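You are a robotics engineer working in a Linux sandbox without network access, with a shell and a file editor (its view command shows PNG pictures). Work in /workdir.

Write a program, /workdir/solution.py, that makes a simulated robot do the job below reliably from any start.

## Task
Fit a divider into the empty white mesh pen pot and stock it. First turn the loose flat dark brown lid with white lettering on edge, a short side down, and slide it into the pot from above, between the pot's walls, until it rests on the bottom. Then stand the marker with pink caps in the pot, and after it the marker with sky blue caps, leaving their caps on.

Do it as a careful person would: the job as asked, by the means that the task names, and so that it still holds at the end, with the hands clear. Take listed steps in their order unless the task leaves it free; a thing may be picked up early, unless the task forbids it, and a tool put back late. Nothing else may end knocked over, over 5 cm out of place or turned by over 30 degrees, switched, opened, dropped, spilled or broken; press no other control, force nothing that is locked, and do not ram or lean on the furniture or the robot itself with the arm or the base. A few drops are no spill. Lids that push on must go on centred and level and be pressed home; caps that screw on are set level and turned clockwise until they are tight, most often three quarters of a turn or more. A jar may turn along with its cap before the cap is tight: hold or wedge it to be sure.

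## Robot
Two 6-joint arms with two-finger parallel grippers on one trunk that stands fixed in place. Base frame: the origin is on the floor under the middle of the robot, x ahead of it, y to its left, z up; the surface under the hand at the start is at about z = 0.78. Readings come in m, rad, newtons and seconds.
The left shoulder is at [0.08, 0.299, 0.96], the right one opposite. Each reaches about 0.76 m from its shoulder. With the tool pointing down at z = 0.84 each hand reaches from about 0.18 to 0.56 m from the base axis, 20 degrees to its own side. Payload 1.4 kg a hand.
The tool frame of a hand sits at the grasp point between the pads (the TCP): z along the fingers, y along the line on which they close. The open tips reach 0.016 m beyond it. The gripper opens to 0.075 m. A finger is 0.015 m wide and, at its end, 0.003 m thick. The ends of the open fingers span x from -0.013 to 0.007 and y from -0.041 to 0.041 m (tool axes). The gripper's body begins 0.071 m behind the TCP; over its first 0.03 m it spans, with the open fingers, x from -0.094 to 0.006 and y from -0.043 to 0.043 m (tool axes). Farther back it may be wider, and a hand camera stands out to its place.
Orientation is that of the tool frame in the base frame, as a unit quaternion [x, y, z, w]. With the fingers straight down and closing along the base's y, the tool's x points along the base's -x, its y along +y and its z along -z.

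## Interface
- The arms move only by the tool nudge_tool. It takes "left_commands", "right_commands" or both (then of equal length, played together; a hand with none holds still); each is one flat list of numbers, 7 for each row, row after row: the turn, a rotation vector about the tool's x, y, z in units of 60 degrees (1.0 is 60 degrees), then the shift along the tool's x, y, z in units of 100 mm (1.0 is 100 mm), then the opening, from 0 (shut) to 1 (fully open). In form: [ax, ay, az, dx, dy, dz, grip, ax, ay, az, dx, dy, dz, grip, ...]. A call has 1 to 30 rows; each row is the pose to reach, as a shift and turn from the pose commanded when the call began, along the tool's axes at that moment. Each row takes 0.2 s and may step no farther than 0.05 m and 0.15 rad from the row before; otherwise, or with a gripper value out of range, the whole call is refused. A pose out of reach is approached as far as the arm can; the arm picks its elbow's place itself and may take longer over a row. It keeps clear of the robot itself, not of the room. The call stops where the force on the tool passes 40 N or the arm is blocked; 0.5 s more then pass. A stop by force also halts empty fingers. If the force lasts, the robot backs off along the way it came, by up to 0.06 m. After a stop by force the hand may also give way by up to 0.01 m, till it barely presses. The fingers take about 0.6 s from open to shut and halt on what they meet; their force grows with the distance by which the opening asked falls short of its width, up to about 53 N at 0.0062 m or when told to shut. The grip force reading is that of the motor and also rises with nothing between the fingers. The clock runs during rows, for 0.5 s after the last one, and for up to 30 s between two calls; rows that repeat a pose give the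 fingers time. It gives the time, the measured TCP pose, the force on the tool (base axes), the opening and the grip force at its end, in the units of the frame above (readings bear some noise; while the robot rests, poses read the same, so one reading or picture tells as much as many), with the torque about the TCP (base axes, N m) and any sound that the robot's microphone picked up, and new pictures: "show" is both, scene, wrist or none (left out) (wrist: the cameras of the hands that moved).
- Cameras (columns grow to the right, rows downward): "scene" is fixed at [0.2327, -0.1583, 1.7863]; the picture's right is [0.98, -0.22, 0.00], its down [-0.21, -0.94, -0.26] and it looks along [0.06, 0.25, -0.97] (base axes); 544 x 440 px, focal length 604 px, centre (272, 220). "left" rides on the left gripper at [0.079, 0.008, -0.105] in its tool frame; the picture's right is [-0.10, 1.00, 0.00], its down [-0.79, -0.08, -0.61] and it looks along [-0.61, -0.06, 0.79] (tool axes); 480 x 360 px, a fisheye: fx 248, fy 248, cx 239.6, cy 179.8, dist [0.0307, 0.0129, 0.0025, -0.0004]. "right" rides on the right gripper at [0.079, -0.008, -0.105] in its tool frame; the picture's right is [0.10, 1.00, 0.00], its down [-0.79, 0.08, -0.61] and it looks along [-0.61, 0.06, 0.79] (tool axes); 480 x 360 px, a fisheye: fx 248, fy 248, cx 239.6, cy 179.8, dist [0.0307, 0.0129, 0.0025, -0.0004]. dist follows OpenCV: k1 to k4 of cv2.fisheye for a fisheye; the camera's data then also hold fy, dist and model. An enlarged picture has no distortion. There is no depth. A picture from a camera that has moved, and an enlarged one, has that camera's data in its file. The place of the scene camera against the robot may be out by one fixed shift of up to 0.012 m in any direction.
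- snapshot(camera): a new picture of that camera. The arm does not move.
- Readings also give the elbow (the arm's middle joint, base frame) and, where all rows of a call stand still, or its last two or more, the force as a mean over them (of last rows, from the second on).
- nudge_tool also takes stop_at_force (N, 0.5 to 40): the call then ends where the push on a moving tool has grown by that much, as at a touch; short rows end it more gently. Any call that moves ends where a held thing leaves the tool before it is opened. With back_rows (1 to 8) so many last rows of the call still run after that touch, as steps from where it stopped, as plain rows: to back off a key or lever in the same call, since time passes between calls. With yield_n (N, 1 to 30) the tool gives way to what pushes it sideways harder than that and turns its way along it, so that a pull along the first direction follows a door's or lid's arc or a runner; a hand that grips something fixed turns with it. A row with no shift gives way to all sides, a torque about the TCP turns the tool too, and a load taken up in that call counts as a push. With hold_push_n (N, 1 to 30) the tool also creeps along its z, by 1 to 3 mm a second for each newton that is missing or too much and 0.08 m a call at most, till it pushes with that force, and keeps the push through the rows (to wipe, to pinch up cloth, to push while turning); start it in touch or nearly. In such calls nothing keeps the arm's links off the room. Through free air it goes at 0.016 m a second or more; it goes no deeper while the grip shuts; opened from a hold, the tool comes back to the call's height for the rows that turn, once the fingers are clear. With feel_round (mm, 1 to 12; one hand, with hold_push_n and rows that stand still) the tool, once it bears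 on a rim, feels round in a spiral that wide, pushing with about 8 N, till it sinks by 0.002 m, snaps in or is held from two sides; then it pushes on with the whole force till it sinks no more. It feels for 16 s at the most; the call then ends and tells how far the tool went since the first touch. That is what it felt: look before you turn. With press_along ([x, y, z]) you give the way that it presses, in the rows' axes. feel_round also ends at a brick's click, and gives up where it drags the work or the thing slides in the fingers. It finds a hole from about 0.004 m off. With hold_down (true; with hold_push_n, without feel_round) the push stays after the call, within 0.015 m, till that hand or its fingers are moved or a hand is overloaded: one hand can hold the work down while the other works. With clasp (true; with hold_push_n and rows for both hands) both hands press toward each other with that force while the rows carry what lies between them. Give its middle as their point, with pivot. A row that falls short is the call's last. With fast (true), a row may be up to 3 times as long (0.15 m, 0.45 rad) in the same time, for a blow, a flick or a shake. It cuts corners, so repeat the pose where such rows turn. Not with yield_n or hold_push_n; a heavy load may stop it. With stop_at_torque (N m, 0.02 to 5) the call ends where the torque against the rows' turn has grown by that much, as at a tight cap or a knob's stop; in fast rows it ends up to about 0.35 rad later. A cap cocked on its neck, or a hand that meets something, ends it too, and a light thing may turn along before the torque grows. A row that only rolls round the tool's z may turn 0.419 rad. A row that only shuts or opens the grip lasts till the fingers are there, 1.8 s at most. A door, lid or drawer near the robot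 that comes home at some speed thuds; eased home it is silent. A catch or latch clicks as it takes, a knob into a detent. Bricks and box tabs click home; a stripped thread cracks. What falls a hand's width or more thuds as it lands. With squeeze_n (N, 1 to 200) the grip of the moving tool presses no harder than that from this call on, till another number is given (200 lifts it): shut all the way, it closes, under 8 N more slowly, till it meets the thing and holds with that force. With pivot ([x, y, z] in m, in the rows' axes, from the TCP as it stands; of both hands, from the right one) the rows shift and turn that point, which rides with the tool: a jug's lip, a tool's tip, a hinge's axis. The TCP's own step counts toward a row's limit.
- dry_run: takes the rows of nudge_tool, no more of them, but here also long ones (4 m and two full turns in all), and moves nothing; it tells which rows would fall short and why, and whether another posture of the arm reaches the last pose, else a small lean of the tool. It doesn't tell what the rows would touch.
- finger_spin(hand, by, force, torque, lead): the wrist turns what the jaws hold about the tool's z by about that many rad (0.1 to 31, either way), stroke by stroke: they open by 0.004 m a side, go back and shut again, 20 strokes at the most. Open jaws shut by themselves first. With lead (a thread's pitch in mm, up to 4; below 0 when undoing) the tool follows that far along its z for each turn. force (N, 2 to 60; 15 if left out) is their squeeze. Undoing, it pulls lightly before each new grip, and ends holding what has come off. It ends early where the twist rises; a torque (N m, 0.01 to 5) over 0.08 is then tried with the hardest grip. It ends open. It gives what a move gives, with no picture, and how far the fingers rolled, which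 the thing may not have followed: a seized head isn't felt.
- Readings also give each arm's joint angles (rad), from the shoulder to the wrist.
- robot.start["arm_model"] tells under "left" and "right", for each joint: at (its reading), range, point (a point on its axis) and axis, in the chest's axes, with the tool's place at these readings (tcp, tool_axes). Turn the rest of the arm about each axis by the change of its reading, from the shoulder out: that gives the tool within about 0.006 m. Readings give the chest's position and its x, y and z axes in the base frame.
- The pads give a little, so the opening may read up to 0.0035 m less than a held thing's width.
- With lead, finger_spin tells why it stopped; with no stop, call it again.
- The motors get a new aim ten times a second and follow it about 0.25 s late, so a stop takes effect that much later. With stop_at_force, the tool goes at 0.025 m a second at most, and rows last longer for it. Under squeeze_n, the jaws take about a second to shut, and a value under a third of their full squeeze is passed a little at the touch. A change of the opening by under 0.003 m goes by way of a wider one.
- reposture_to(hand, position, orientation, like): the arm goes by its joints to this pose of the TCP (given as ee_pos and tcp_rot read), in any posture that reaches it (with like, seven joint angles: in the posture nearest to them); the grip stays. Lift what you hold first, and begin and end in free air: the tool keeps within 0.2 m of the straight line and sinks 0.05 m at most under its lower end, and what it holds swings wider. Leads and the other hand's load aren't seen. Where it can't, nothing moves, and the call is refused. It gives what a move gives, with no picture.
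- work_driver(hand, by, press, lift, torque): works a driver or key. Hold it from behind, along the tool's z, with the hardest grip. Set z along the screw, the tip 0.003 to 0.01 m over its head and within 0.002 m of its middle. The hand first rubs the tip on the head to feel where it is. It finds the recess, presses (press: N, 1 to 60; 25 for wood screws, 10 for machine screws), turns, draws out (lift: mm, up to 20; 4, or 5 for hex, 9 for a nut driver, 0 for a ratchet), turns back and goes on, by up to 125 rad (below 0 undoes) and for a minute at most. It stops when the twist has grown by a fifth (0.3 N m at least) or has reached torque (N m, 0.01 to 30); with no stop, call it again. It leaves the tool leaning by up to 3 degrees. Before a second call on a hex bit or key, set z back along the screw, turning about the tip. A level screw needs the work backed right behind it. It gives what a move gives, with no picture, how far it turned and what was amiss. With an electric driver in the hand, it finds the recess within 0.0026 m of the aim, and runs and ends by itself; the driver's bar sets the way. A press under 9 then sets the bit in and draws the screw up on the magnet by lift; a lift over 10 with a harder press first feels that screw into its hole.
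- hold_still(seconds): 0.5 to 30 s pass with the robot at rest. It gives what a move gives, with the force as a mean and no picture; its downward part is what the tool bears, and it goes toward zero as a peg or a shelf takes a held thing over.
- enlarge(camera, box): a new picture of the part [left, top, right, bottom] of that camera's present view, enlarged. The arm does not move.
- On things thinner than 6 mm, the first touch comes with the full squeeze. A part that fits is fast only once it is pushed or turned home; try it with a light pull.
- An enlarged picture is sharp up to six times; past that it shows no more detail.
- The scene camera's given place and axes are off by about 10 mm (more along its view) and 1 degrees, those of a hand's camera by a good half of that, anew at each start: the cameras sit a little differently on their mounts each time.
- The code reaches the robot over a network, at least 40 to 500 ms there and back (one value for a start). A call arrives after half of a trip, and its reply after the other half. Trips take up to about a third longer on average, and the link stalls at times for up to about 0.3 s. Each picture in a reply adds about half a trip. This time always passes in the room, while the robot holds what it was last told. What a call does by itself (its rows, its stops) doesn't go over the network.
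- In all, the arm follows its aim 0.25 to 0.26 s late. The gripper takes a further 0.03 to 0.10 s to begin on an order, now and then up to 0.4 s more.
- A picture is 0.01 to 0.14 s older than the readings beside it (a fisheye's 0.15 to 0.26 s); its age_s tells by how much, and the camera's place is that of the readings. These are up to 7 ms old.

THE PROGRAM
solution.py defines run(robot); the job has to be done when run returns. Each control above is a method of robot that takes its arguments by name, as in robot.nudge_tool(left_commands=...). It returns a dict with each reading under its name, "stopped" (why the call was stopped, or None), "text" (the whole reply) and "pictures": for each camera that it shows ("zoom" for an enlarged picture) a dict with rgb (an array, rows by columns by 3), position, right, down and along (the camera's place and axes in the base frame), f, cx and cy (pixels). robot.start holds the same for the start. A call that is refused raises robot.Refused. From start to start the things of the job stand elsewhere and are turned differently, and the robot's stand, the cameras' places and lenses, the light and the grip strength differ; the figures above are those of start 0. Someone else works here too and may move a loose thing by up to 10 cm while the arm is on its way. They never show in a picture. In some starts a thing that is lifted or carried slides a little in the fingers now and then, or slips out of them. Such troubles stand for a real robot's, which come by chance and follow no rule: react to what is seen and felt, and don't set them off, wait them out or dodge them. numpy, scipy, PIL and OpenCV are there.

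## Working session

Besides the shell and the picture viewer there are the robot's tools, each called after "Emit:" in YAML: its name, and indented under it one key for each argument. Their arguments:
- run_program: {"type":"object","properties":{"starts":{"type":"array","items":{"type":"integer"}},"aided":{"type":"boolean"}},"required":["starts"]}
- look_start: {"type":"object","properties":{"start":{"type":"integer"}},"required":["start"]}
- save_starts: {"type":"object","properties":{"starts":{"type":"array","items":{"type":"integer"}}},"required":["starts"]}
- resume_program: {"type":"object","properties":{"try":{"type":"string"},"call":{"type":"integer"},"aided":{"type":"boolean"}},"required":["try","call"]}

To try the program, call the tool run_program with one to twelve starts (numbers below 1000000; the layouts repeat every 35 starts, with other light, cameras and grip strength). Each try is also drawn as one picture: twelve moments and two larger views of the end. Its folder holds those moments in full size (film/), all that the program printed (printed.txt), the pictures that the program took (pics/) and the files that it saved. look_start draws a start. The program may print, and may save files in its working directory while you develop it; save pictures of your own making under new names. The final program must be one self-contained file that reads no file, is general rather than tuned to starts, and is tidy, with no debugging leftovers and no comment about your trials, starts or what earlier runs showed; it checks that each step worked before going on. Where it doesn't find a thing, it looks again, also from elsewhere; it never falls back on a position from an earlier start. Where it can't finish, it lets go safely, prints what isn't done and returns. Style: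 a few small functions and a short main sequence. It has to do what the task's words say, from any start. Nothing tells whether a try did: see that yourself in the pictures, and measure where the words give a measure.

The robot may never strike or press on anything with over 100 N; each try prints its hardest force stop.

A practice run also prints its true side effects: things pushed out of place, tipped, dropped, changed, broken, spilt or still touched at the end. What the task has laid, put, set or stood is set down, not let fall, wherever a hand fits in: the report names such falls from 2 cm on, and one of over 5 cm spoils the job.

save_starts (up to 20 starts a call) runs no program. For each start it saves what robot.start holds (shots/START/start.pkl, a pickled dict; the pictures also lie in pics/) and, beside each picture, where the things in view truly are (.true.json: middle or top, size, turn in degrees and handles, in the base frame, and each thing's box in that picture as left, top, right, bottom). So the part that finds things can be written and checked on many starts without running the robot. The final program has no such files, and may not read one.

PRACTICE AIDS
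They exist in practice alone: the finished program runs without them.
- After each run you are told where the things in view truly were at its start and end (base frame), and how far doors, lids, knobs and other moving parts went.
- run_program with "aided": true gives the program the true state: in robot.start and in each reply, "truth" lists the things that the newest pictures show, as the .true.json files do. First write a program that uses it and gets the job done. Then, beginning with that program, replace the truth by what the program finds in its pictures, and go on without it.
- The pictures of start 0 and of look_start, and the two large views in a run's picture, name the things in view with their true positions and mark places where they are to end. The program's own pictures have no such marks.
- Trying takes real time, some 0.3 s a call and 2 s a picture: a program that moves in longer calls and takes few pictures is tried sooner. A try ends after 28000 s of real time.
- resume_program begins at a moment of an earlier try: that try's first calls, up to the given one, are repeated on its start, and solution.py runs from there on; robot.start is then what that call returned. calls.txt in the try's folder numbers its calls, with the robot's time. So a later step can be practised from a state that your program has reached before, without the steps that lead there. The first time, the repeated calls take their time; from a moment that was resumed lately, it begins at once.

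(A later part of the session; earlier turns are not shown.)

Emit:
run_program:
  starts: [0,1,2]
  aided: true

```text
start 0: the program ran to its end; ended at 348 s after 197 calls; force stops 0; side effects: none; picture: runs/009_start0/film.png
truly, at the start (base frame, m): brown ink pad lid middle [0.4, -0.1, 0.786], turned -90.0 degrees; pen pot top [0.421, 0.044, 0.784], turned 61.0 degrees; pink marker middle [0.37, 0.215, 0.787], turned 0.0 degrees; sky blue marker middle [0.46, 0.235, 0.787], turned 0.0 degrees; pink brush tip cap middle [0.37, 0.262, 0.787], turned 0.0 degrees; sky blue brush tip cap middle [0.46, 0.282, 0.787], turned 0.0 degrees; pink fine tip cap middle [0.37, 0.138, 0.787], turned 180.0 degrees; sky blue fine tip cap middle [0.46, 0.158, 0.787], turned 180.0 degrees; pen pot middle [0.421, 0.044, 0.829], turned 61.0 degrees; dotted embossing plate middle [0.575, -0.475, 0.783], turned -88.0 degrees; dark green fine tip cap middle [0.609, 0.322, 0.787], turned 54.0 degrees; green card strip middle [0.59, -0.31, 0.78]; dark green marker middle [0.672, 0.278, 0.787], turned -126.0 degrees; turtle card strip middle [0.642, 0.125, 0.784]; stamp scrubber middle [0.575, 0.54, 0.786], turned -88.0 degrees; white card panel middle [0.598, -0.195, 0.78]
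truly, at the end (base frame, m): brown ink pad lid middle [0.423, 0.044, 0.831], turned 47.0 degrees; pen pot top [0.421, 0.043, 0.784], turned 60.0 degrees; pink marker middle [0.433, 0.019, 0.875], turned -127.0 degrees; sky blue marker middle [0.448, 0.042, 0.872], turned -110.0 degrees; dotted embossing plate middle [0.575, -0.475, 0.783], turned -88.0 degrees; stamp scrubber middle [0.575, 0.54, 0.786], turned -88.0 degrees
truly, parts that move: spray button slides from 0 (shut) to 6 (open) mm: -0 at the start, -0 to -0 on the way, -0 at the end; square punch lever turns from 0 (shut) to 20 (open) degrees: -0 at the start, -0 to -0 on the way, -0 at the end

start 1: the program ran to its end; ended at 275 s after 142 calls; force stops 0; side effects: marker blue is still touched; marker blue/cap is still touched; picture: runs/009_start1/film.png
truly, at the start (base frame, m): brown ink pad lid middle [0.45, -0.15, 0.786], turned -90.0 degrees; pen pot top [0.482, -0.018, 0.784], turned 4.0 degrees; pink marker middle [0.42, 0.165, 0.787], turned 0.0 degrees; sky blue marker middle [0.51, 0.185, 0.787], turned 0.0 degrees; pink fine tip cap middle [0.42, 0.088, 0.787], turned 180.0 degrees; pink brush tip cap middle [0.42, 0.212, 0.787], turned 0.0 degrees; pen pot middle [0.482, -0.018, 0.829], turned 4.0 degrees; sky blue fine tip cap middle [0.51, 0.108, 0.787], turned 180.0 degrees; sky blue brush tip cap middle [0.51, 0.232, 0.787], turned 0.0 degrees; dotted embossing plate middle [0.625, -0.525, 0.783], turned -88.0 degrees; green card strip middle [0.64, -0.36, 0.78]; dark green fine tip cap middle [0.659, 0.272, 0.787], turned 54.0 degrees; turtle card strip middle [0.692, 0.075, 0.784]
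truly, at the end (base frame, m): brown ink pad lid middle [0.484, -0.017, 0.831], turned 30.0 degrees; pen pot top [0.482, -0.018, 0.784], turned 4.0 degrees; pink marker middle [0.487, -0.045, 0.876], turned -128.0 degrees; sky blue marker middle [0.431, 0.138, 0.79], turned -83.0 degrees; sky blue brush tip cap middle [0.477, 0.144, 0.79], turned -83.0 degrees; sky blue fine tip cap middle [0.355, 0.129, 0.79], turned 97.0 degrees; pen pot middle [0.482, -0.018, 0.829], turned 4.0 degrees; pink fine tip cap middle [0.47, -0.032, 0.803], turned 52.0 degrees; pink brush tip cap middle [0.498, -0.053, 0.921], turned -128.0 degrees; dark green fine tip cap middle [0.659, 0.272, 0.787], turned 54.0 degrees; turtle card strip middle [0.692, 0.075, 0.784]; grid paper pad middle [0.696, 0.042, 0.782], turned -92.0 degrees; dark green marker middle [0.722, 0.228, 0.787], turned -126.0 degrees; light green marker middle [0.676, -0.046, 0.79], turned 157.0 degrees; light green fine tip cap middle [0.742, 0.253, 0.787], turned 61.0 degrees; dark green brush tip cap middle [0.76, 0.201, 0.787], turned -126.0 degrees
truly, parts that move: spray button slides from 0 (shut) to 6 (open) mm: -0 at the start, -0 to -0 on the way, -0 at the end; square punch ram slides from 0 (shut) to 8 (open) mm: -0 at the start, -0 to -0 on the way, -0 at the end
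^^^^^^^^^^^^^^^^^^^
  File "solution.py", line 388, in move
    self.play([step_between(poses[k], pose) for pose in poses[k + 1:k + 30] + poses[k:k + 30][-1:]],
    ~~~~~~~~~^^^^^^^^^^^^^^^^^^^^^^^^^^^^^^^^^^^^^^^^^^^^^^^^^^^^^^^^^^^^^^^^^^^^^^^^^^^^^^^^^^^^^^^
              **options)
              ^^^^^^^^^^
  File "solution.py", line 381, in play
    raise Trouble(f"the {self.hand} arm was stopped: {self.reply['stopped']}")
<run_path>.Trouble: the left arm was stopped: stopped in row 30 (left hand): the arm was blocked (hand on something outside); the commanded pose is now the measured one

start 2: the program ran to its end; ended at 63 s after 34 calls; force stops 1, the hardest at 40 N; side effects: ink brown/cap is still touched; picture: runs/009_start2/film.png
truly, at the start (base frame, m): brown ink pad lid middle [0.4, -0.2, 0.786], turned -90.0 degrees; pen pot top [0.424, -0.038, 0.784], turned 10.0 degrees; pink marker middle [0.37, 0.115, 0.787], turned 0.0 degrees; sky blue marker middle [0.46, 0.135, 0.787], turned 0.0 degrees; pink brush tip cap middle [0.37, 0.162, 0.787], turned 0.0 degrees; pink fine tip cap middle [0.37, 0.038, 0.787], turned 180.0 degrees; sky blue brush tip cap middle [0.46, 0.182, 0.787], turned 0.0 degrees; sky blue fine tip cap middle [0.46, 0.058, 0.787], turned 180.0 degrees; pen pot middle [0.424, -0.038, 0.829], turned 10.0 degrees; dark green fine tip cap middle [0.609, 0.222, 0.787], turned 54.0 degrees; dotted embossing plate middle [0.575, -0.575, 0.783], turned -88.0 degrees; green card strip middle [0.59, -0.41, 0.78]; turtle card strip middle [0.642, 0.025, 0.784]; dark green marker middle [0.672, 0.178, 0.787], turned -126.0 degrees; grid paper pad middle [0.646, -0.008, 0.782], turned -92.0 degrees; white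 card panel middle [0.598, -0.295, 0.78]
truly, at the end (base frame, m): brown ink pad lid middle [0.33, -0.196, 0.797], turned -66.0 degrees; pen pot top [0.424, -0.038, 0.784], turned 10.0 degrees; pink marker middle [0.37, 0.115, 0.787], turned 0.0 degrees; sky blue marker middle [0.46, 0.135, 0.787], turned 0.0 degrees; pen pot middle [0.424, -0.038, 0.829], turned 10.0 degrees; white card panel middle [0.598, -0.295, 0.78]; green card strip middle [0.59, -0.41, 0.78]; pink fine tip cap middle [0.37, 0.038, 0.787], turned 180.0 degrees; light green marker middle [0.626, -0.096, 0.79], turned 157.0 degrees; pencil middle [0.35, 0.6, 0.784], turned -90.0 degrees; sky blue fine tip cap middle [0.46, 0.058, 0.787], turned 180.0 degrees; pencil middle [0.4, 0.6, 0.784], turned -90.0 degrees; grid paper pad middle [0.646, -0.008, 0.782], turned -92.0 degrees; turtle card strip middle [0.642, 0.025, 0.784]; dotted embossing plate middle [0.575, -0.575, 0.783], turned -88.0 degrees; spray button middle [0.58, 0.575, 0.892], slid to -0.0 (shut 0.0, open 0.006)
truly, parts that move: spray button slides from 0 (shut) to 6 (open) mm: -0 at the start, -0 to -0 on the way, -0 at the end; square punch ram slides from 0 (shut) to 8 (open) mm: -0 at the start, -0 to -0 on the way, -0 at the end
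", line 388, in move
    self.play([step_between(poses[k], pose) for pose in poses[k + 1:k + 30] + poses[k:k + 30][-1:]],
    ~~~~~~~~~^^^^^^^^^^^^^^^^^^^^^^^^^^^^^^^^^^^^^^^^^^^^^^^^^^^^^^^^^^^^^^^^^^^^^^^^^^^^^^^^^^^^^^^
              **options)
              ^^^^^^^^^^
  File "solution.py", line 381, in play
    raise Trouble(f"the {self.hand} arm was stopped: {self.reply['stopped']}")
<run_path>.Trouble: the right arm was stopped: stopped in row 2 (right hand): the force on the tool passed its limit at 40 N (the readings are from after the stop); the commanded pose is now the measured one
```

```bash
cd /workdir; cat src/a_head.py src/b_vision.py
```

```text
"""Stand a lid on edge in a mesh pen pot as a divider, then stand the pink and the blue marker in it."""
import cv2
import numpy as np
from scipy.optimize import least_squares
from scipy.spatial.transform import Rotation

TABLE = 0.78
FLOOR, RIM, POT_RADIUS = TABLE + 0.004, TABLE + 0.098, 0.04
UP = np.array([0.0, 0.0, 1.0])
inv = np.linalg.inv
random = np.random.default_rng(0)


class Trouble(Exception):
    """A step did not work."""


# ---------------------------------------------------------------- geometry

def unit(v):
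    return v / np.linalg.norm(v, axis=-1, keepdims=True)


def frame(axes, place):
    pose = np.eye(4)
    pose[:3, :3], pose[:3, 3] = axes, place
    return pose


def shift(place):
    return frame(np.eye(3), place)


def turn(axis, degrees):
    return frame(Rotation.from_euler(axis, degrees, degrees=True).as_matrix(), 0)


def motion(step):
    """The pose for a shift and a rotation vector."""
    return frame(Rotation.from_rotvec(step[3:]).as_matrix(), step[:3])


def step_between(a, b):
    """The shift and the rotation vector that lead from pose a to pose b, in the axes of a."""
    d = inv(a) @ b
    return np.r_[d[:3, 3], Rotation.from_matrix(d[:3, :3]).as_rotvec()]


def carry(pose, points):
    return np.asarray(points) @ pose[:3, :3].T + pose[:3, 3]


def bearing(v):
    return np.degrees(np.arctan2(v[1], v[0]))


def circle(radius, count):
    angle = (np.arange(count) + 0.5) * 2 * np.pi / count
    return radius * np.c_[np.cos(angle), np.sin(angle), 0 * angle]


# ---------------------------------------------------------------- pictures

CELL = 0.001
CORNER = np.array([0.15, -0.5, TABLE])
GRID = CORNER + CELL * np.moveaxis(np.mgrid[:700, :1100, :1], 0, -1)[:, :, 0]


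def ramp(x, low, high):
    return np.clip((x - low) / (high - low), 0, 1)


def tints(rgb):
    """How much each pixel has of each colour of the job; rgb is relative to the table's colour."""
    red, green, blue = np.moveaxis(np.log(cv2.GaussianBlur(rgb, (0, 0), 0.7) + 0.03), -1, 0)
    warm, cool, light = red - green, blue - green, (red + green + blue) / 3
    return {"brown": ramp(warm, 0.02, 0.18) * ramp(cool, 0.2, 0.1),
            "pink": ramp(warm, -0.05, 0.15) * ramp(cool, 0.1, 0.4),
            "blue": ramp(warm, -0.2, -0.5) * ramp(cool, 0.2, 0.45) * ramp(light, -0.5, 0.0),
            "teal": ramp(warm, -0.25, -0.65) * ramp(light, 0.0, -0.5),
            "black": ramp(red, -0.2, -1.0) * ramp(warm, -0.6, -0.4),
            "white": np.maximum(blue, -1.0)}


class View:
    """A picture and its camera."""

    def __init__(self, picture):
        axes = np.c_[picture["right"], picture["down"], picture["along"]]
        self.pose = frame(Rotation.from_matrix(axes).as_matrix(), picture["position"])
        self.rgb, self.f, self.dist = picture["rgb"].astype(np.float32), picture["f"], picture.get("dist")
        self.centre = np.array([picture["cx"], picture["cy"]]) - (0.5 if self.dist is None else 0)

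    def pixels(self, points, pose=None):
        local = carry(inv(self.pose if pose is None else pose), points)
        if self.dist is None:
            scale = 1 / np.maximum(local[..., 2], 1e-3)
        else:
            off = np.hypot(local[..., 0], local[..., 1]) + 1e-9
            angle = np.arctan2(off, local[..., 2])
            scale = angle * np.polyval(np.r_[self.dist[::-1], 1], angle ** 2) / off
        return local[..., :2] * (self.f * scale)[..., None] + self.centre

    def sample(self, image, points):
        """The image's values at a 2-d array of points; NaN outside the picture."""
        return cv2.remap(image, self.pixels(points).astype(np.float32), None, cv2.INTER_LINEAR,
                         borderValue=(np.nan,) * 3)

    def balance(self, colour=None):
        """Take colours relative to the given one, or else to the usual colour of the table in view."""
        if colour is None:
            seen = self.sample(self.rgb, GRID[100:500:6, ::6]).reshape(-1, 3)
            colour = np.median(seen[seen[:, 0] > 1.1 * seen[:, 2] + 8], axis=0)
        self.rgb = self.rgb / np.float32(colour)
        self.tints = tints(self.rgb)
        return self


def grain(rgb):
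    grey = np.log(np.nan_to_num(rgb.mean(2), nan=1.0) + 0.2)
    return cv2.GaussianBlur(grey, (0, 0), 1.0) - cv2.GaussianBlur(grey, (0, 0), 6)


def top_view(views, pick, height=0.0, stride=1):
    """Several views put together as one picture of a level plane, seen from straight above."""
    whole = None
    for view in views:
        part = view.sample(pick(view), GRID[::stride, ::stride] + height * UP)
        whole = part if whole is None else np.where(np.isnan(part), whole, part)
    return whole


def matches(seen, table, reach, half=20):
    """Places of patches in one top view, and where the same wood grain lies in the other."""
    usable = cv2.erode(np.uint8((seen[..., 0] > 0.45) & np.isfinite(table[..., 0])), np.ones((2 * half + 1,) * 2))
    seen, table, edge = grain(seen), grain(table), half + reach
    for i, j in np.argwhere(usable[edge:-edge:half, edge:-edge:half]) * half + edge:
        fit = cv2.matchTemplate(table[i - edge:i + edge + 1, j - edge:j + edge + 1],
                                seen[i - half:i + half + 1, j - half:j + half + 1], cv2.TM_CCOEFF_NORMED)
        m, n = np.unravel_index(fit.argmax(), fit.shape)
        if fit[m, n] > 0.55 and 0 < min(m, n) and max(m, n) < 2 * reach:
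            fine = [(a - c) / (2 * (a - 2 * b + c) - 1e-9) for a, b, c in (fit[m - 1:m + 2, n], fit[m, n - 1:n + 2])]
            yield GRID[i, j], GRID[i, j] + CELL * np.r_[np.add([m, n], fine) - reach, 0]


def register(view, table):
    """Correct the place of a hand's camera by the table's grain. Tells whether that worked."""
    given = view.pose
    for nod in (0, 3, -3, 6, -6):
        view.pose = given @ turn("x", nod)
        for reach in (60, 10, 3):
            pairs = np.array(list(matches(view.sample(view.rgb, GRID), table, reach)))
            if len(pairs) < 15:
                break
            pixels, step = view.pixels(pairs[:, 0]), np.zeros(6)
            for scale in (8, 3, 1, 0.4):
                found = least_squares(lambda s: (view.pixels(pairs[:, 1], view.pose @ motion(s)) - pixels).ravel(),
                                      step, loss="cauchy", f_scale=scale, x_scale=[1, 1, 1, 5, 5, 5], max_nfev=30)
                step = found.x
            view.pose = view.pose @ motion(step)
        else:
            view.good = int(np.sum(np.hypot(*found.fun.reshape(-1, 2).T) < 1))
            if view.good >= 25:
                return True
    view.pose = given
    return False


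# ---------------------------------------------------------------- the things, and how to find them

LETTERING = """
........................#....................#.....##.............
.............##.........##...................#.....##.............
.............##.........##...................#.....##.............
.............##..#####..##.#..##.....#.####..#..##.##.............
.............##..##..#..####...#..#....#..#..#..#..##.............
.............##..##..#..####...######.##..#..#..#..##.............
.............##..##..#..##.#...##.##...#..#..#..#..##.............
.............###.##.###.##.##...#..#...####..##.#####.............
####..####...###..#..#..#.#.......####..#..#.####....#.##..#.#..#.
#..##.#..##.#...#.#.##..#.##..#...#..##.#.#..#.......#.##..#.#.#..
####..####..#...#.#.#.###.#####...#...#..##..####....#.#.#.#.###..
#...#.#.##..#...#..##.##..#.###...#..##..#...#.......#.#.###.#.##.
##.##.#..##.##.##..##.##..#..##...####...#...####....#.#..##.#..#."""


class Thing:
    """Convex coloured parts and thin white marks, in the thing's own axes: x along it, z up as it lies.

    marks are points, the way in which the mark runs at each, and how far beside it the white has ended."""

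    def __init__(self, name, parts=(), marks=None, height=0.0, length=0.0, width=0.0, hold=0.0, sure=0.2):
        self.name, self.parts, self.marks, self.sure = name, parts, marks, sure
        self.height, self.length, self.width, self.hold = height, length, width, hold

    def probes(self, eye):
        """Seen from eye: points that should have a tint, and for each two points beside it that should not."""
        for tint, corners in self.parts:
            points, out = outline(corners, eye)
            yield tint, np.hstack([[points - d * out, points + d * out, points + d * out] for d in (0.0008, 0.0025)])
        if self.marks:
            points, ways, widths = self.marks
            across = unit(np.cross(ways, points - eye))
            yield "white", np.hstack([[points, points - d * across, points + d * across] for d in widths])


def outline(corners, eye, spacing=0.004):
    """Points along the outline of a convex body seen from eye, and the way out at each."""
    middle = corners.mean(0)
    axes = np.linalg.svd([middle - eye])[2]
    local = (corners - eye) @ axes.T
    hull = corners[cv2.convexHull(np.float32(local[:, 1:] / local[:, :1]), returnPoints=False)[:, 0]]
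    edges = np.roll(hull, -1, axis=0) - hull
    ends = np.cumsum(np.linalg.norm(edges, axis=1))
    at = np.arange(spacing / 2, ends[-1], spacing)
    k = np.searchsorted(ends, at)
    points = hull[k] + edges[k] - unit(edges[k]) * (ends[k] - at)[:, None]
    out = unit(np.cross(edges[k], points - eye))
    return points, out * np.sign(np.sum(out * (points - middle), axis=1, keepdims=True))


def rod(radius, start, end):
    ring = circle(radius, 12)[:, ::-1]
    return np.r_[ring + [start, 0, 0], ring + [end, 0, 0]]


def marker(tint):
    parts = [("teal", rod(0.0066, -0.0445, 0.0445)), (tint, rod(0.007, -0.0795, -0.0445)),
             (tint, rod(0.007, 0.0445, 0.0795))]
    return Thing(f"{tint} marker", parts, height=0.0067, length=0.159, width=0.0135, hold=0.032, sure=0.2)


def lid():
    rim = circle(0.004, 16)
    rim += np.sign(rim) * [0.043, 0.03, 0]
    rows, columns = np.nonzero([[c == "#" for c in row] for row in LETTERING.split()])
    ink = 0.001 * np.c_[columns - 32.5, np.where(rows < 8, 20.4, 7.8) - rows, 0 * rows + 5.7]
    return Thing("lid", [("brown", np.r_[rim - 0.0055 * UP, rim + 0.004 * UP])], (ink, [1, 0, 0], [0.008]),
                 height=0.0057, length=0.094, width=0.068, hold=0.038, sure=0.55)


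def pot():
    rim = circle(0.0394, 72) - 0.0005 * UP
    return Thing("pot", marks=(rim, np.cross(UP, rim), [0.0022, 0.004]), height=RIM - TABLE, sure=0.14)


def fingers():
    finger = 0.001 * np.array([[1, 36.7, 16], [3.7, 36.7, 16], [3.7, 41.2, 16], [-26.5, 36.7, -19], [3.7, 49.7, -19]])
    return Thing("fingers", [("black", finger), ("black", finger * [1, -1, 1])])


LID, PINK, BLUE, POT, FINGERS = lid(), marker("pink"), marker("blue"), pot(), fingers()


def fit(view, thing, pose, spread):
    """The pose near the given one at which the thing best matches the view, and how well its worst tint does.

    spread tells how far it may be off, in the thing's axes: three shifts in mm, three turns in degrees and,
    if given, its size in per cent. A thing with marks is fitted by these alone, as they are the sharper."""
    spread = np.r_[spread, 0][:7] * np.r_[[0.001] * 3, [np.pi / 180] * 3, 0.01]
    probes = list(thing.probes(carry(inv(pose), view.pose[:3, 3])))[-1 if thing.marks else 0:]

    def contrasts(steps):
        axes = pose[:3, :3] @ Rotation.from_rotvec(steps[:, 3:6]).as_matrix() * (1 + steps[:, 6:, None])
        for tint, points in probes:
            points = points.reshape(-1, 3) @ axes.transpose(0, 2, 1) + carry(pose, steps[:, None, :3])
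            on, left, right = np.split(view.sample(view.tints[tint], points), 3, axis=1)
            yield np.tanh(1.5 * np.maximum(np.nan_to_num(on - np.maximum(left, right)), 0))

    mean, scatter = np.zeros(7), np.eye(7)
    for count in [1200] + [250] * 14:
        trials = random.multivariate_normal(mean, scatter, count)
        cost = 0.002 * np.sum(trials ** 2, axis=1) - np.hstack(list(contrasts(trials * spread))).mean(1)
        best = trials[np.argsort(cost)[:25]]
        scatter = 0.3 * scatter + 0.7 * (best - mean).T @ (best - mean) / len(best)
        mean = best.mean(0)
    step = mean * spread
    found = list(zip(probes, contrasts(step[None])))
    score = min(np.hstack([c for (t, _), c in found if t == tint]).mean() for tint, _ in probes)
    return pose @ motion(step[:6]) @ np.diag([1 + step[6]] * 3 + [1]), score


def search(views, thing, count=3):
    """The likeliest poses of a thing that lies or stands anywhere on the table."""
    probes = list(thing.probes(UP))
    tops = {tint: top_view(views, lambda v: v.tints[tint], thing.height, 2) for tint, _ in probes}
    yaws = [0] if thing is POT else np.arange(0, 360 if thing is LID else 180, 6)
    scores = np.zeros((len(yaws),) + GRID[::2, ::2].shape[:2], np.float32)
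    for score, yaw in zip(scores, yaws):
        for tint, points in probes:
            kernel = np.zeros((91, 91), np.float32)
            cells = np.rint(carry(turn("z", yaw), points)[..., :2] / (2 * CELL)).astype(int) + 45
            np.add.at(kernel, (cells[..., 0], cells[..., 1]), np.array([[2], [-1], [-1]]))
            score += cv2.filter2D(np.nan_to_num(tops[tint]), -1, kernel)
    for _ in range(count):
        k, i, j = np.unravel_index(scores.argmax(), scores.shape)
        scores[:, max(i - 15, 0):i + 15, max(j - 15, 0):j + 15] = 0
        yield shift(GRID[2 * i, 2 * j] + thing.height * UP) @ turn("z", yaws[k])
```

```bash
cd /workdir; cat src/c_arm.py src/d_job.py; cat build.sh; cat dev/shim.py; cat dev/lib.py; cat dev/sheet.py
```

```text
# ---------------------------------------------------------------- the arms

JOINTS = [0, 1, 3, 4, 5, 6]
TIP = 0.016


def leaning(place, side, tilt):
    """A tool pose whose wrist and camera lie towards the bearing side, tilted by so many degrees from upright."""
    return shift(place) @ turn("z", side + 180) @ turn("y", 180 - tilt)


class Arm:
    """One arm. Its poses are true ones: the readings, corrected by what its camera last saw of the table."""

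    def __init__(self, robot, hand):
        self.robot, self.hand, self.reply, self.grip = robot, hand, robot.start, 1.0
        model, chest = robot.start["arm_model"][hand], np.array(robot.start["chest position"])
        self.rest, self.range = np.array(model["at"])[JOINTS], np.array(model["range"])[JOINTS]
        self.points, self.axes = np.array(model["point"])[JOINTS] + chest, unit(np.array(model["axis"])[JOINTS])
        self.tool = frame(Rotation.from_matrix(np.transpose(model["tool_axes"])).as_matrix(), model["tcp"] + chest)
        self.offset, self.twist = np.zeros(3), np.eye(4)
        view = View(robot.start["pictures"][hand]).balance()
        self.camera = inv(fit(view, FINGERS, self.pose, (6, 4, 7, 0.5, 0.5, 0.5))[0]) @ view.pose

    @property
    def reading(self):
        return frame(Rotation.from_quat(self.reply[f"{self.hand}_tcp_rot"]).as_matrix(),
                     self.reply[f"{self.hand}_ee_pos"])

    @property
    def pose(self):
        return shift(self.offset) @ self.reading @ self.twist

    @property
    def gap(self):
        return self.reply[f"{self.hand}_finger_gap"]

    def forward(self, angles):
        """The tool's pose at these joint angles, and how the joints move it."""
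        pose, points, axes = np.eye(4), [], []
        for rotation, point, axis in zip(Rotation.from_rotvec(self.axes * (angles - self.rest)[:, None]).as_matrix(),
                                         self.points, self.axes):
            points.append(carry(pose, point))
            axes.append(pose[:3, :3] @ axis)
            pose = pose @ frame(rotation, point - rotation @ point)
        pose = pose @ self.tool
        return pose, np.c_[np.cross(axes, pose[:3, 3] - points) @ pose[:3, :3], 0.2 * (axes @ pose[:3, :3])].T

    def solve(self, target, angles=None):
        """Joint angles for a true pose, and how far they keep from the joints' stops (below 0: out of reach)."""
        target = shift(-self.offset) @ target @ inv(self.twist)
        angles = self.rest if angles is None else angles
        for _ in range(50):
            pose, effect = self.forward(angles)
            miss = step_between(pose, target) * [1, 1, 1, 0.2, 0.2, 0.2]
            if np.linalg.norm(miss) < 1e-4:
                return angles, np.min(np.abs(angles[:, None] - self.range))
            change = effect.T @ np.linalg.solve(effect @ effect.T + 1e-4 * np.eye(6), miss)
            angles = np.clip(angles + change * min(1, 0.5 / np.abs(change).max()), *self.range.T)
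        return angles, -10 * np.linalg.norm(miss)

    def path(self, target):
        """Poses on the way to the target: a straight line if it hardly turns, else by the joints."""
        step = step_between(self.pose, target)
        if np.linalg.norm(step[3:]) < 0.2:
            count = int(max(np.linalg.norm(step[:3]) / 0.015, np.linalg.norm(step[3:]) / 0.05)) + 1
            return [self.pose @ motion(step * k / count) @ inv(self.twist) for k in range(count + 1)]
        first = self.solve(self.pose, np.array(self.reply[f"{self.hand}_joint angles"])[JOINTS])[0]
        last = self.solve(target, first)[0]
        count = int(np.abs(last - first).sum() / 0.12) + 1
        while True:
            poses = [self.forward(angles)[0] for angles in np.linspace(first, last, count + 1)]
            if max(np.linalg.norm(step_between(a, b)[:3]) for a, b in zip(poses, poses[1:])) < 0.04:
                return poses
            count += 2

    def play(self, steps, **options):
        rows = [[*step[3:] / np.radians(60), *step[:3] * 10, self.grip] for step in steps]
        self.reply = self.robot.nudge_tool(**{f"{self.hand}_commands": np.ravel(rows).tolist()}, **options)
        if self.reply["stopped"]:
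            raise Trouble(f"the {self.hand} arm was stopped: {self.reply['stopped']}")

    def move(self, target, within=1.0, **options):
        """Go to the target; the joints stick, so go again while the readings are more than `within` off."""
        for _ in range(4):
            poses = self.path(target)
            for k in range(0, len(poses) - 1, 29):
                self.play([step_between(poses[k], pose) for pose in poses[k + 1:k + 30] + poses[k:k + 30][-1:]],
                          **options)
            if np.linalg.norm(step_between(self.pose, target) * [1, 1, 1, 0.07, 0.07, 0.07]) < within:
                break

    def set_grip(self, opening, **options):
        self.grip = opening
        self.play(np.zeros((3, 6)), **options)

    def look(self, table):
        """A picture from the hand's camera, by which the arm also learns where it truly is."""
        view = View(self.robot.snapshot(camera=self.hand)["pictures"][self.hand])
        view.pose = self.pose @ self.camera
        view.placed = register(view.balance(), table)
        true = view.pose @ inv(self.camera)
        self.offset, self.twist = true[:3, 3] - self.reading[:3, 3], frame(self.reading[:3, :3].T @ true[:3, :3], 0)
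        return view

    def park(self):
        sign = 1 if self.hand == "left" else -1
        self.move(shift(max(1.02 - self.pose[2, 3], 0) * UP) @ self.pose)
        self.move(leaning([0.25, 0.45 * sign, 1.02], 180 + 20 * sign, 10))


# ---------------------------------------------------------------- the workplace

class Bench:
    """The arms, the scene camera and a map of the table in whose frame everything is measured."""

    def __init__(self, robot):
        self.robot, self.arms = robot, [Arm(robot, "right"), Arm(robot, "left")]
        self.scene_place = np.array(robot.start["pictures"]["scene"]["position"], float)
        for arm in self.arms:
            arm.park()
        scene = self.scene()
        tiles = [self.zoom(scene, [x, y, TABLE], 0.17) for x in (0.66, 0.38) for y in (-0.3, 0.3, 0)]
        views = [scene] + [tile for tile in tiles if tile]
        self.table = top_view(views, lambda view: view.rgb)
        pose, view = self.find(LID)
        size = np.linalg.norm(fit(view, LID, pose, (1, 1, 0, 0, 0, 0.5, 2.5))[0][:3, 0])
        foot = pose[:3, 3] - LID.height * UP
        self.scene_place = foot + (self.scene_place - foot) / size
        for view in views:
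            view.pose[:3, 3] = self.scene_place
        self.table = top_view(views, lambda view: view.rgb)

    def scene(self):
        view = View(self.robot.snapshot(camera="scene")["pictures"]["scene"])
        view.pose[:3, 3] = self.scene_place
        return view.balance()

    def zoom(self, scene, place, reach):
        """An enlarged view of a place in the scene camera's view; None if it lies outside."""
        pixels = scene.pixels(place + circle(reach, 16))
        box = np.clip([pixels.min(0), pixels.max(0)], 0, scene.rgb.shape[1::-1]).astype(int)
        if np.min(box[1] - box[0]) < 30:
            return None
        view = View(self.robot.enlarge(camera="scene", box=box.ravel().tolist())["pictures"]["zoom"])
        view.pose[:3, 3] = self.scene_place
        points = (place + reach * random.uniform(-0.7, 0.7, (2000, 3)) * [1, 1, 0])[None]
        return view.balance(np.nanmedian(view.sample(view.rgb, points) / scene.sample(scene.rgb, points), axis=(0, 1)))

    def find(self, thing):
        """Where a thing is on the table, and the view that shows it."""
        scene = self.scene()
        for pose in search([scene], thing):
            view = self.zoom(scene, pose[:3, 3], 0.02 + max(thing.length, 0.1) / 2)
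            if view:
                pose, score = fit(view, thing, pose, (3, 3, 0, 0, 0, 3))
                if score > thing.sure:
                    return pose, view
        raise Trouble(f"the {thing.name} was not found")


# ---------------------------------------------------------------- picking up

def grasp_on(thing, end, tilt):
    """The tool in the thing's axes: the tips on the table near one end, the wrist leaning out over that end."""
    tips = [thing.hold, 0, 0.009 * np.sin(np.radians(tilt)) - thing.height]
    return turn("z", end) @ shift(tips) @ turn("y", 180 + tilt) @ shift(-TIP * UP)


def choose_grasp(bench, thing, pose):
    def merit(option):
        arm, grasp = option
        return min(arm.solve(shift(height * UP) @ pose @ grasp)[1] for height in (0, 0.12))

    return max(((arm, grasp_on(thing, end, 30)) for arm in bench.arms for end in (0, 180)), key=merit)


def pick_up(bench, thing):
    pose, _ = bench.find(thing)
    arm, grasp = choose_grasp(bench, thing, pose)
    for height, within in ((0.1, 0.02), (0.04, 0.004), (0.017, 0.0012)):
        for _ in range(4):
            arm.move(shift(height * UP) @ pose @ grasp, within * 0.6)
            view = arm.look(bench.table)
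            pose, score = fit(view, thing, pose, (3, 3, 0.5, 0, 0, 2))
            if score < thing.sure:
                raise Trouble(f"the {thing.name} is no longer where it was")
            if np.linalg.norm(step_between(pose @ grasp, shift(-height * UP) @ arm.pose)[1]) < within:
                break
    arm.move(pose @ grasp, 0.001)
    arm.look(bench.table)
    arm.set_grip(0, squeeze_n=30)
    held = inv(arm.pose) @ pose
    arm.move(shift(0.03 * UP) @ arm.pose)
    return arm, in_hand(arm, arm.look(bench.table), thing, held)


def in_hand(arm, view, thing, held):
    """How the thing now sits in the fingers."""
    pose, score = fit(view, thing, arm.pose @ held, (4, 1.5, 3, 1.5 * (thing is LID), 3, 1.5))
    if abs(arm.gap - thing.width) > 0.005 or score < 0.6 * thing.sure:
        raise Trouble(f"the {thing.name} is not in the fingers")
    return inv(arm.pose) @ pose


# ---------------------------------------------------------------- putting in

def upright(thing, held, foot, side, lean):
    """The tool pose that holds the thing on end with its lower end at foot, the wrist towards the bearing side."""
    flip = turn("z", 0 if inv(held)[0, 3] > 0 else 180)
    return (shift(foot) @ turn("z", side + 180) @ turn("y", lean - 90) @ shift([thing.length / 2, 0, 0])
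            @ flip @ inv(held))


def put_in(bench, arm, thing, held, pot, aside):
    side = bearing(arm.points[0] - pot[:3, 3])
    lean = 0 if thing is LID else 6
    across = turn("z", side)[:3, 1]
    arm.move(shift((1.0 - arm.pose[2, 3]) * UP) @ arm.pose)
    arm.move(leaning(pot[:3, 3] + 0.13 * UP + 0.04 * turn("z", side)[:3, 0] + 0.09 * across * (1 if aside >= 0 else -1), side, 26))
    view = arm.look(bench.table)
    pot, score = fit(view, POT, pot, (3, 3, 0, 0, 0, 0))
    if score < POT.sure:
        raise Trouble("the pot is no longer where it was")
    for depth, within in ((-0.07 if thing is BLUE else -0.035, 0.02), (-0.012, 0.0012), (0.015, 0.002), (0.06, 0.002), (0.094, 0.002)):
        for _ in range(3):
            target = upright(thing, held, pot[:3, 3] + aside * across - depth * UP, side, lean)
            target[2, 3] += max(RIM + 0.003 - carry(target, [0.005, 0, TIP])[2], 0)
            arm.move(target, within * 0.6)
            view = arm.look(bench.table)
            if depth < 0.03:
                held = in_hand(arm, view, thing, held)
            fit(view, POT, pot, (2, 2, 1, 0, 0, 0))
            if abs((upright(thing, held, pot[:3, 3] + aside * across - depth * UP, side, lean) - arm.pose)[:3, 3] @ across) < within:
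                break
    arm.set_grip(1 if thing is LID else 0.4)
    arm.look(bench.table)
    arm.move(arm.pose @ shift(-0.07 * UP))
    arm.move(leaning(pot[:3, 3] + 0.15 * UP + 0.05 * turn("z", side)[:3, 0], side, 15))
    arm.look(bench.table)
    arm.set_grip(1)
    arm.park()


def run(robot):
    bench = Bench(robot)
    for thing, aside in ((LID, 0), (PINK, 0.021), (BLUE, -0.021)):
        pot, _ = bench.find(POT)
        arm, held = pick_up(bench, thing)
        put_in(bench, arm, thing, held, pot, aside)
#!/bin/sh
cd /workdir; cat src/[a-y]_*.py > solution.py; [ "$1" = final ] || cat dev/shim.py >> solution.py; python -c "import ast;ast.parse(open('solution.py').read())"; wc -l solution.py


# ---- practice logging (not part of the final program)
import pickle, traceback
np.set_printoptions(precision=1, suppress=True, linewidth=200)
_LOG, _T = [], {'t': 0, 'truth': []}
_out = open('dbg.txt', 'w')
def _p(*a): print(*a, file=_out, flush=True)
def _md(s): return np.r_[s[:3] * 1000, np.degrees(s[3:])]
class _Robot:
    def __init__(s, r): s._r = r; s.start = r.start; s.Refused = r.Refused; s.n = 0; _LOG.append(('start', r.start))
    def __getattr__(s, name):
        def call(**k):
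            r = getattr(s._r, name)(**k); s.n += 1; _T['n'] = s.n
            _T['t'] = r.get('time', _T['t'])
            if r.get('pictures'):
                _T['truth'] = r.get('truth', [])
                for c, p in r['pictures'].items(): _T['pic'] = len(_LOG)
            _LOG.append((name, {**r, 'args': k}))
            if r.get('stopped') or 'sound' in r.get('text', '').lower(): _p('   !!', s.n, r.get('stopped'), [l for l in r['text'].splitlines() if 'sound' in l.lower()])
            return r
        return call
_vi = View.__init__
def _vinit(s, picture): _vi(s, picture); s.index = _T.get('pic', 0)
View.__init__ = _vinit
_fit = fit
def fit(view, thing, pose, spread):
    q, sc = _fit(view, thing, pose, spread)
    _LOG.append(('fit', dict(index=view.index, cam=view.pose.copy(), thing=thing.name, prior=pose, pose=q, score=sc)))
    _p(f'    fit {thing.name} {sc:.2f} moved', _md(step_between(pose, q)), 'at', q[:3, 3] * 1000, *(['size', round(np.linalg.norm(q[:3, 0]), 4)] if len(spread) > 6 else []))
    return q, sc
_look = Arm.look
def _alook(s, *a, **k):
    before = s.pose; v = _look(s, *a, **k)
    _LOG.append(('look', dict(index=v.index, cam=v.pose.copy(), hand=s.hand, read=s.reading, true=s.pose, placed=v.placed)))
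    _p(f'  look #{v.index} call {_T["n"]} {s.hand} {v.placed} {getattr(v, "good", 0)} corr', (s.pose - before)[:3, 3] * 1000, _md(step_between(before, s.pose))[3:], 'tcp', s.pose[:3, 3] * 1000, 'gap', s.gap)
    for t in _T['truth']:
        if t['name'] in ('brown ink pad lid', 'pink marker', 'sky blue marker', 'pen pot') and 'centre' in t and _T.get(t['name']) != (t['centre'], t['tilt']):
            _T[t['name']] = (t['centre'], t['tilt']); _p('      TRUE', t['name'], t['centre'], 'yaw', t['yaw'], 'tilt', t['tilt'], t['foot_top_z'])
    return v
Arm.look = _alook
_move = Arm.move
def _amove(s, target, *a, **k):
    n = _T.get('n', 0)
    try: return _move(s, target, *a, **k)
    finally: _p(f'  move {s.hand} t={_T["t"]} calls {_T.get("n", 0) - n} left', (s.pose - target)[:3, 3] * 1000, _md(step_between(target, s.pose))[3:], 'F', s.reply[s.hand + '_ft_force'])
Arm.move = _amove
def _tag(name):
    f = globals()[name]
    def g(*a, **k):
        _p('==', name, *[x.name for x in a if isinstance(x, Thing)])
        try: return f(*a, **k)
        except Trouble as e: _p('== TROUBLE in', name, e); raise
    globals()[name] = g
for _n in ('pick_up', 'put_in', 'lower', 'stow', 'set_down', 'turn_round', 'inspect', 'let_go'):
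    if _n in globals(): _tag(_n)
_run = run
def run(robot):
    try: _run(_Robot(robot))
    except Exception: print(traceback.format_exc()[-600:]); _p(traceback.format_exc())
    finally:
        for t, r in _LOG:
            for p in r.get('pictures', {}).values():
                if isinstance(p['rgb'], np.ndarray): p['rgb'] = cv2.imencode('.jpg', p['rgb'][..., ::-1], [cv2.IMWRITE_JPEG_QUALITY, 97, cv2.IMWRITE_JPEG_SAMPLING_FACTOR, cv2.IMWRITE_JPEG_SAMPLING_FACTOR_444])[1].tobytes()
        pickle.dump(_LOG, open('log.pkl', 'wb'))
import pickle,json,sys,time,glob
sys.path.insert(0,'/workdir/dev')
from mont import mont
for _f in sorted(glob.glob('/workdir/src/[a-y]_*.py')): exec(compile(open(_f).read(),_f,'exec'))
np.set_printoptions(precision=1,suppress=True,linewidth=200)
def show(view,k=2):
    return cv2.resize(np.clip(view.rgb*[125,105,85],0,255).astype(np.uint8)[...,::-1],None,fx=k,fy=k,interpolation=cv2.INTER_CUBIC)
def draw(im,view,thing,pose,k=2,col=(0,255,0)):
    for (tint,p),line in zip(thing.probes(carry(inv(pose),view.pose[:3,3])),[0]*len(thing.parts)+[1]*9):
        q=p[0] if line else (p[0]+p[1])/2
        for u in (view.pixels(carry(pose,q))+.5)*k-.5:
            if abs(u).max()<5000: cv2.circle(im,(int(round(u[0])),int(round(u[1]))),1,col,-1)
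    return im
def tpose(r,h): return frame(Rotation.from_quat(r[h+'_tcp_rot']).as_matrix(),r[h+'_ee_pos'])
def mmdeg(s): return np.r_[s[:3]*1000,np.degrees(s[3:])]
def loadlog(run):
    L=pickle.load(open(glob.glob(f'/workdir/runs/{run}*/log.pkl')[0],'rb'))
    for t,r in L:
        for p in r.get('pictures',{}).values():
            if isinstance(p['rgb'],bytes): p['rgb']=cv2.imdecode(np.frombuffer(p['rgb'],np.uint8),1)[...,::-1].copy()
    return L
def viewof(L,i,cam=None):
    v=View(list(L[i][1]['pictures'].values())[0])
    for t,r in L:
        if t in('look','fit') and r['index']==i: v.pose=r['cam']
    return v
# sheet.py RUN [cols] [scale] [from] [to]: pictures of a try with the fits drawn
exec(open('/workdir/dev/lib.py').read())
a=sys.argv[1:]+[None]*5; L=loadlog(a[0]); cols=int(a[1] or 5); k=float(a[2] or .8); lo=int(a[3] or 1); hi=int(a[4] or 1e9)
TH={t.name:t for t in globals().values() if isinstance(t,Thing)}
ims=[];lab=[]
for i,(t,r) in enumerate(L):
    if lo<=i<=hi and r.get('pictures'):
        v=viewof(L,i); kk=k*360/v.rgb.shape[0]; im=cv2.resize(v.rgb.astype(np.uint8)[...,::-1],None,fx=kk,fy=kk,interpolation=cv2.INTER_AREA); txt=str(i)
        for t2,f in L:
            if t2=='fit' and f['index']==i and f['thing'] in TH:
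                v.pose=f['cam']; th=TH[f['thing']]; txt+=f" {f['thing'][:4]} {f['score']:.2f}"
                for tint,p in th.probes(carry(inv(f['pose']),v.pose[:3,3])):
                    if tint=='white' and th is LID: continue
                    for u in (v.pixels(carry(f['pose'],p[0] if tint=='white' else (p[0]+p[1])/2))+.5)*kk:
                        if 0<=u[0]<im.shape[1] and 0<=u[1]<im.shape[0]: im[int(u[1]),int(u[0])]=(0,255,0)
        ims.append(im); lab.append(txt)
mont(ims,cols,'/tmp/m.png',lab); print(len(ims))
```

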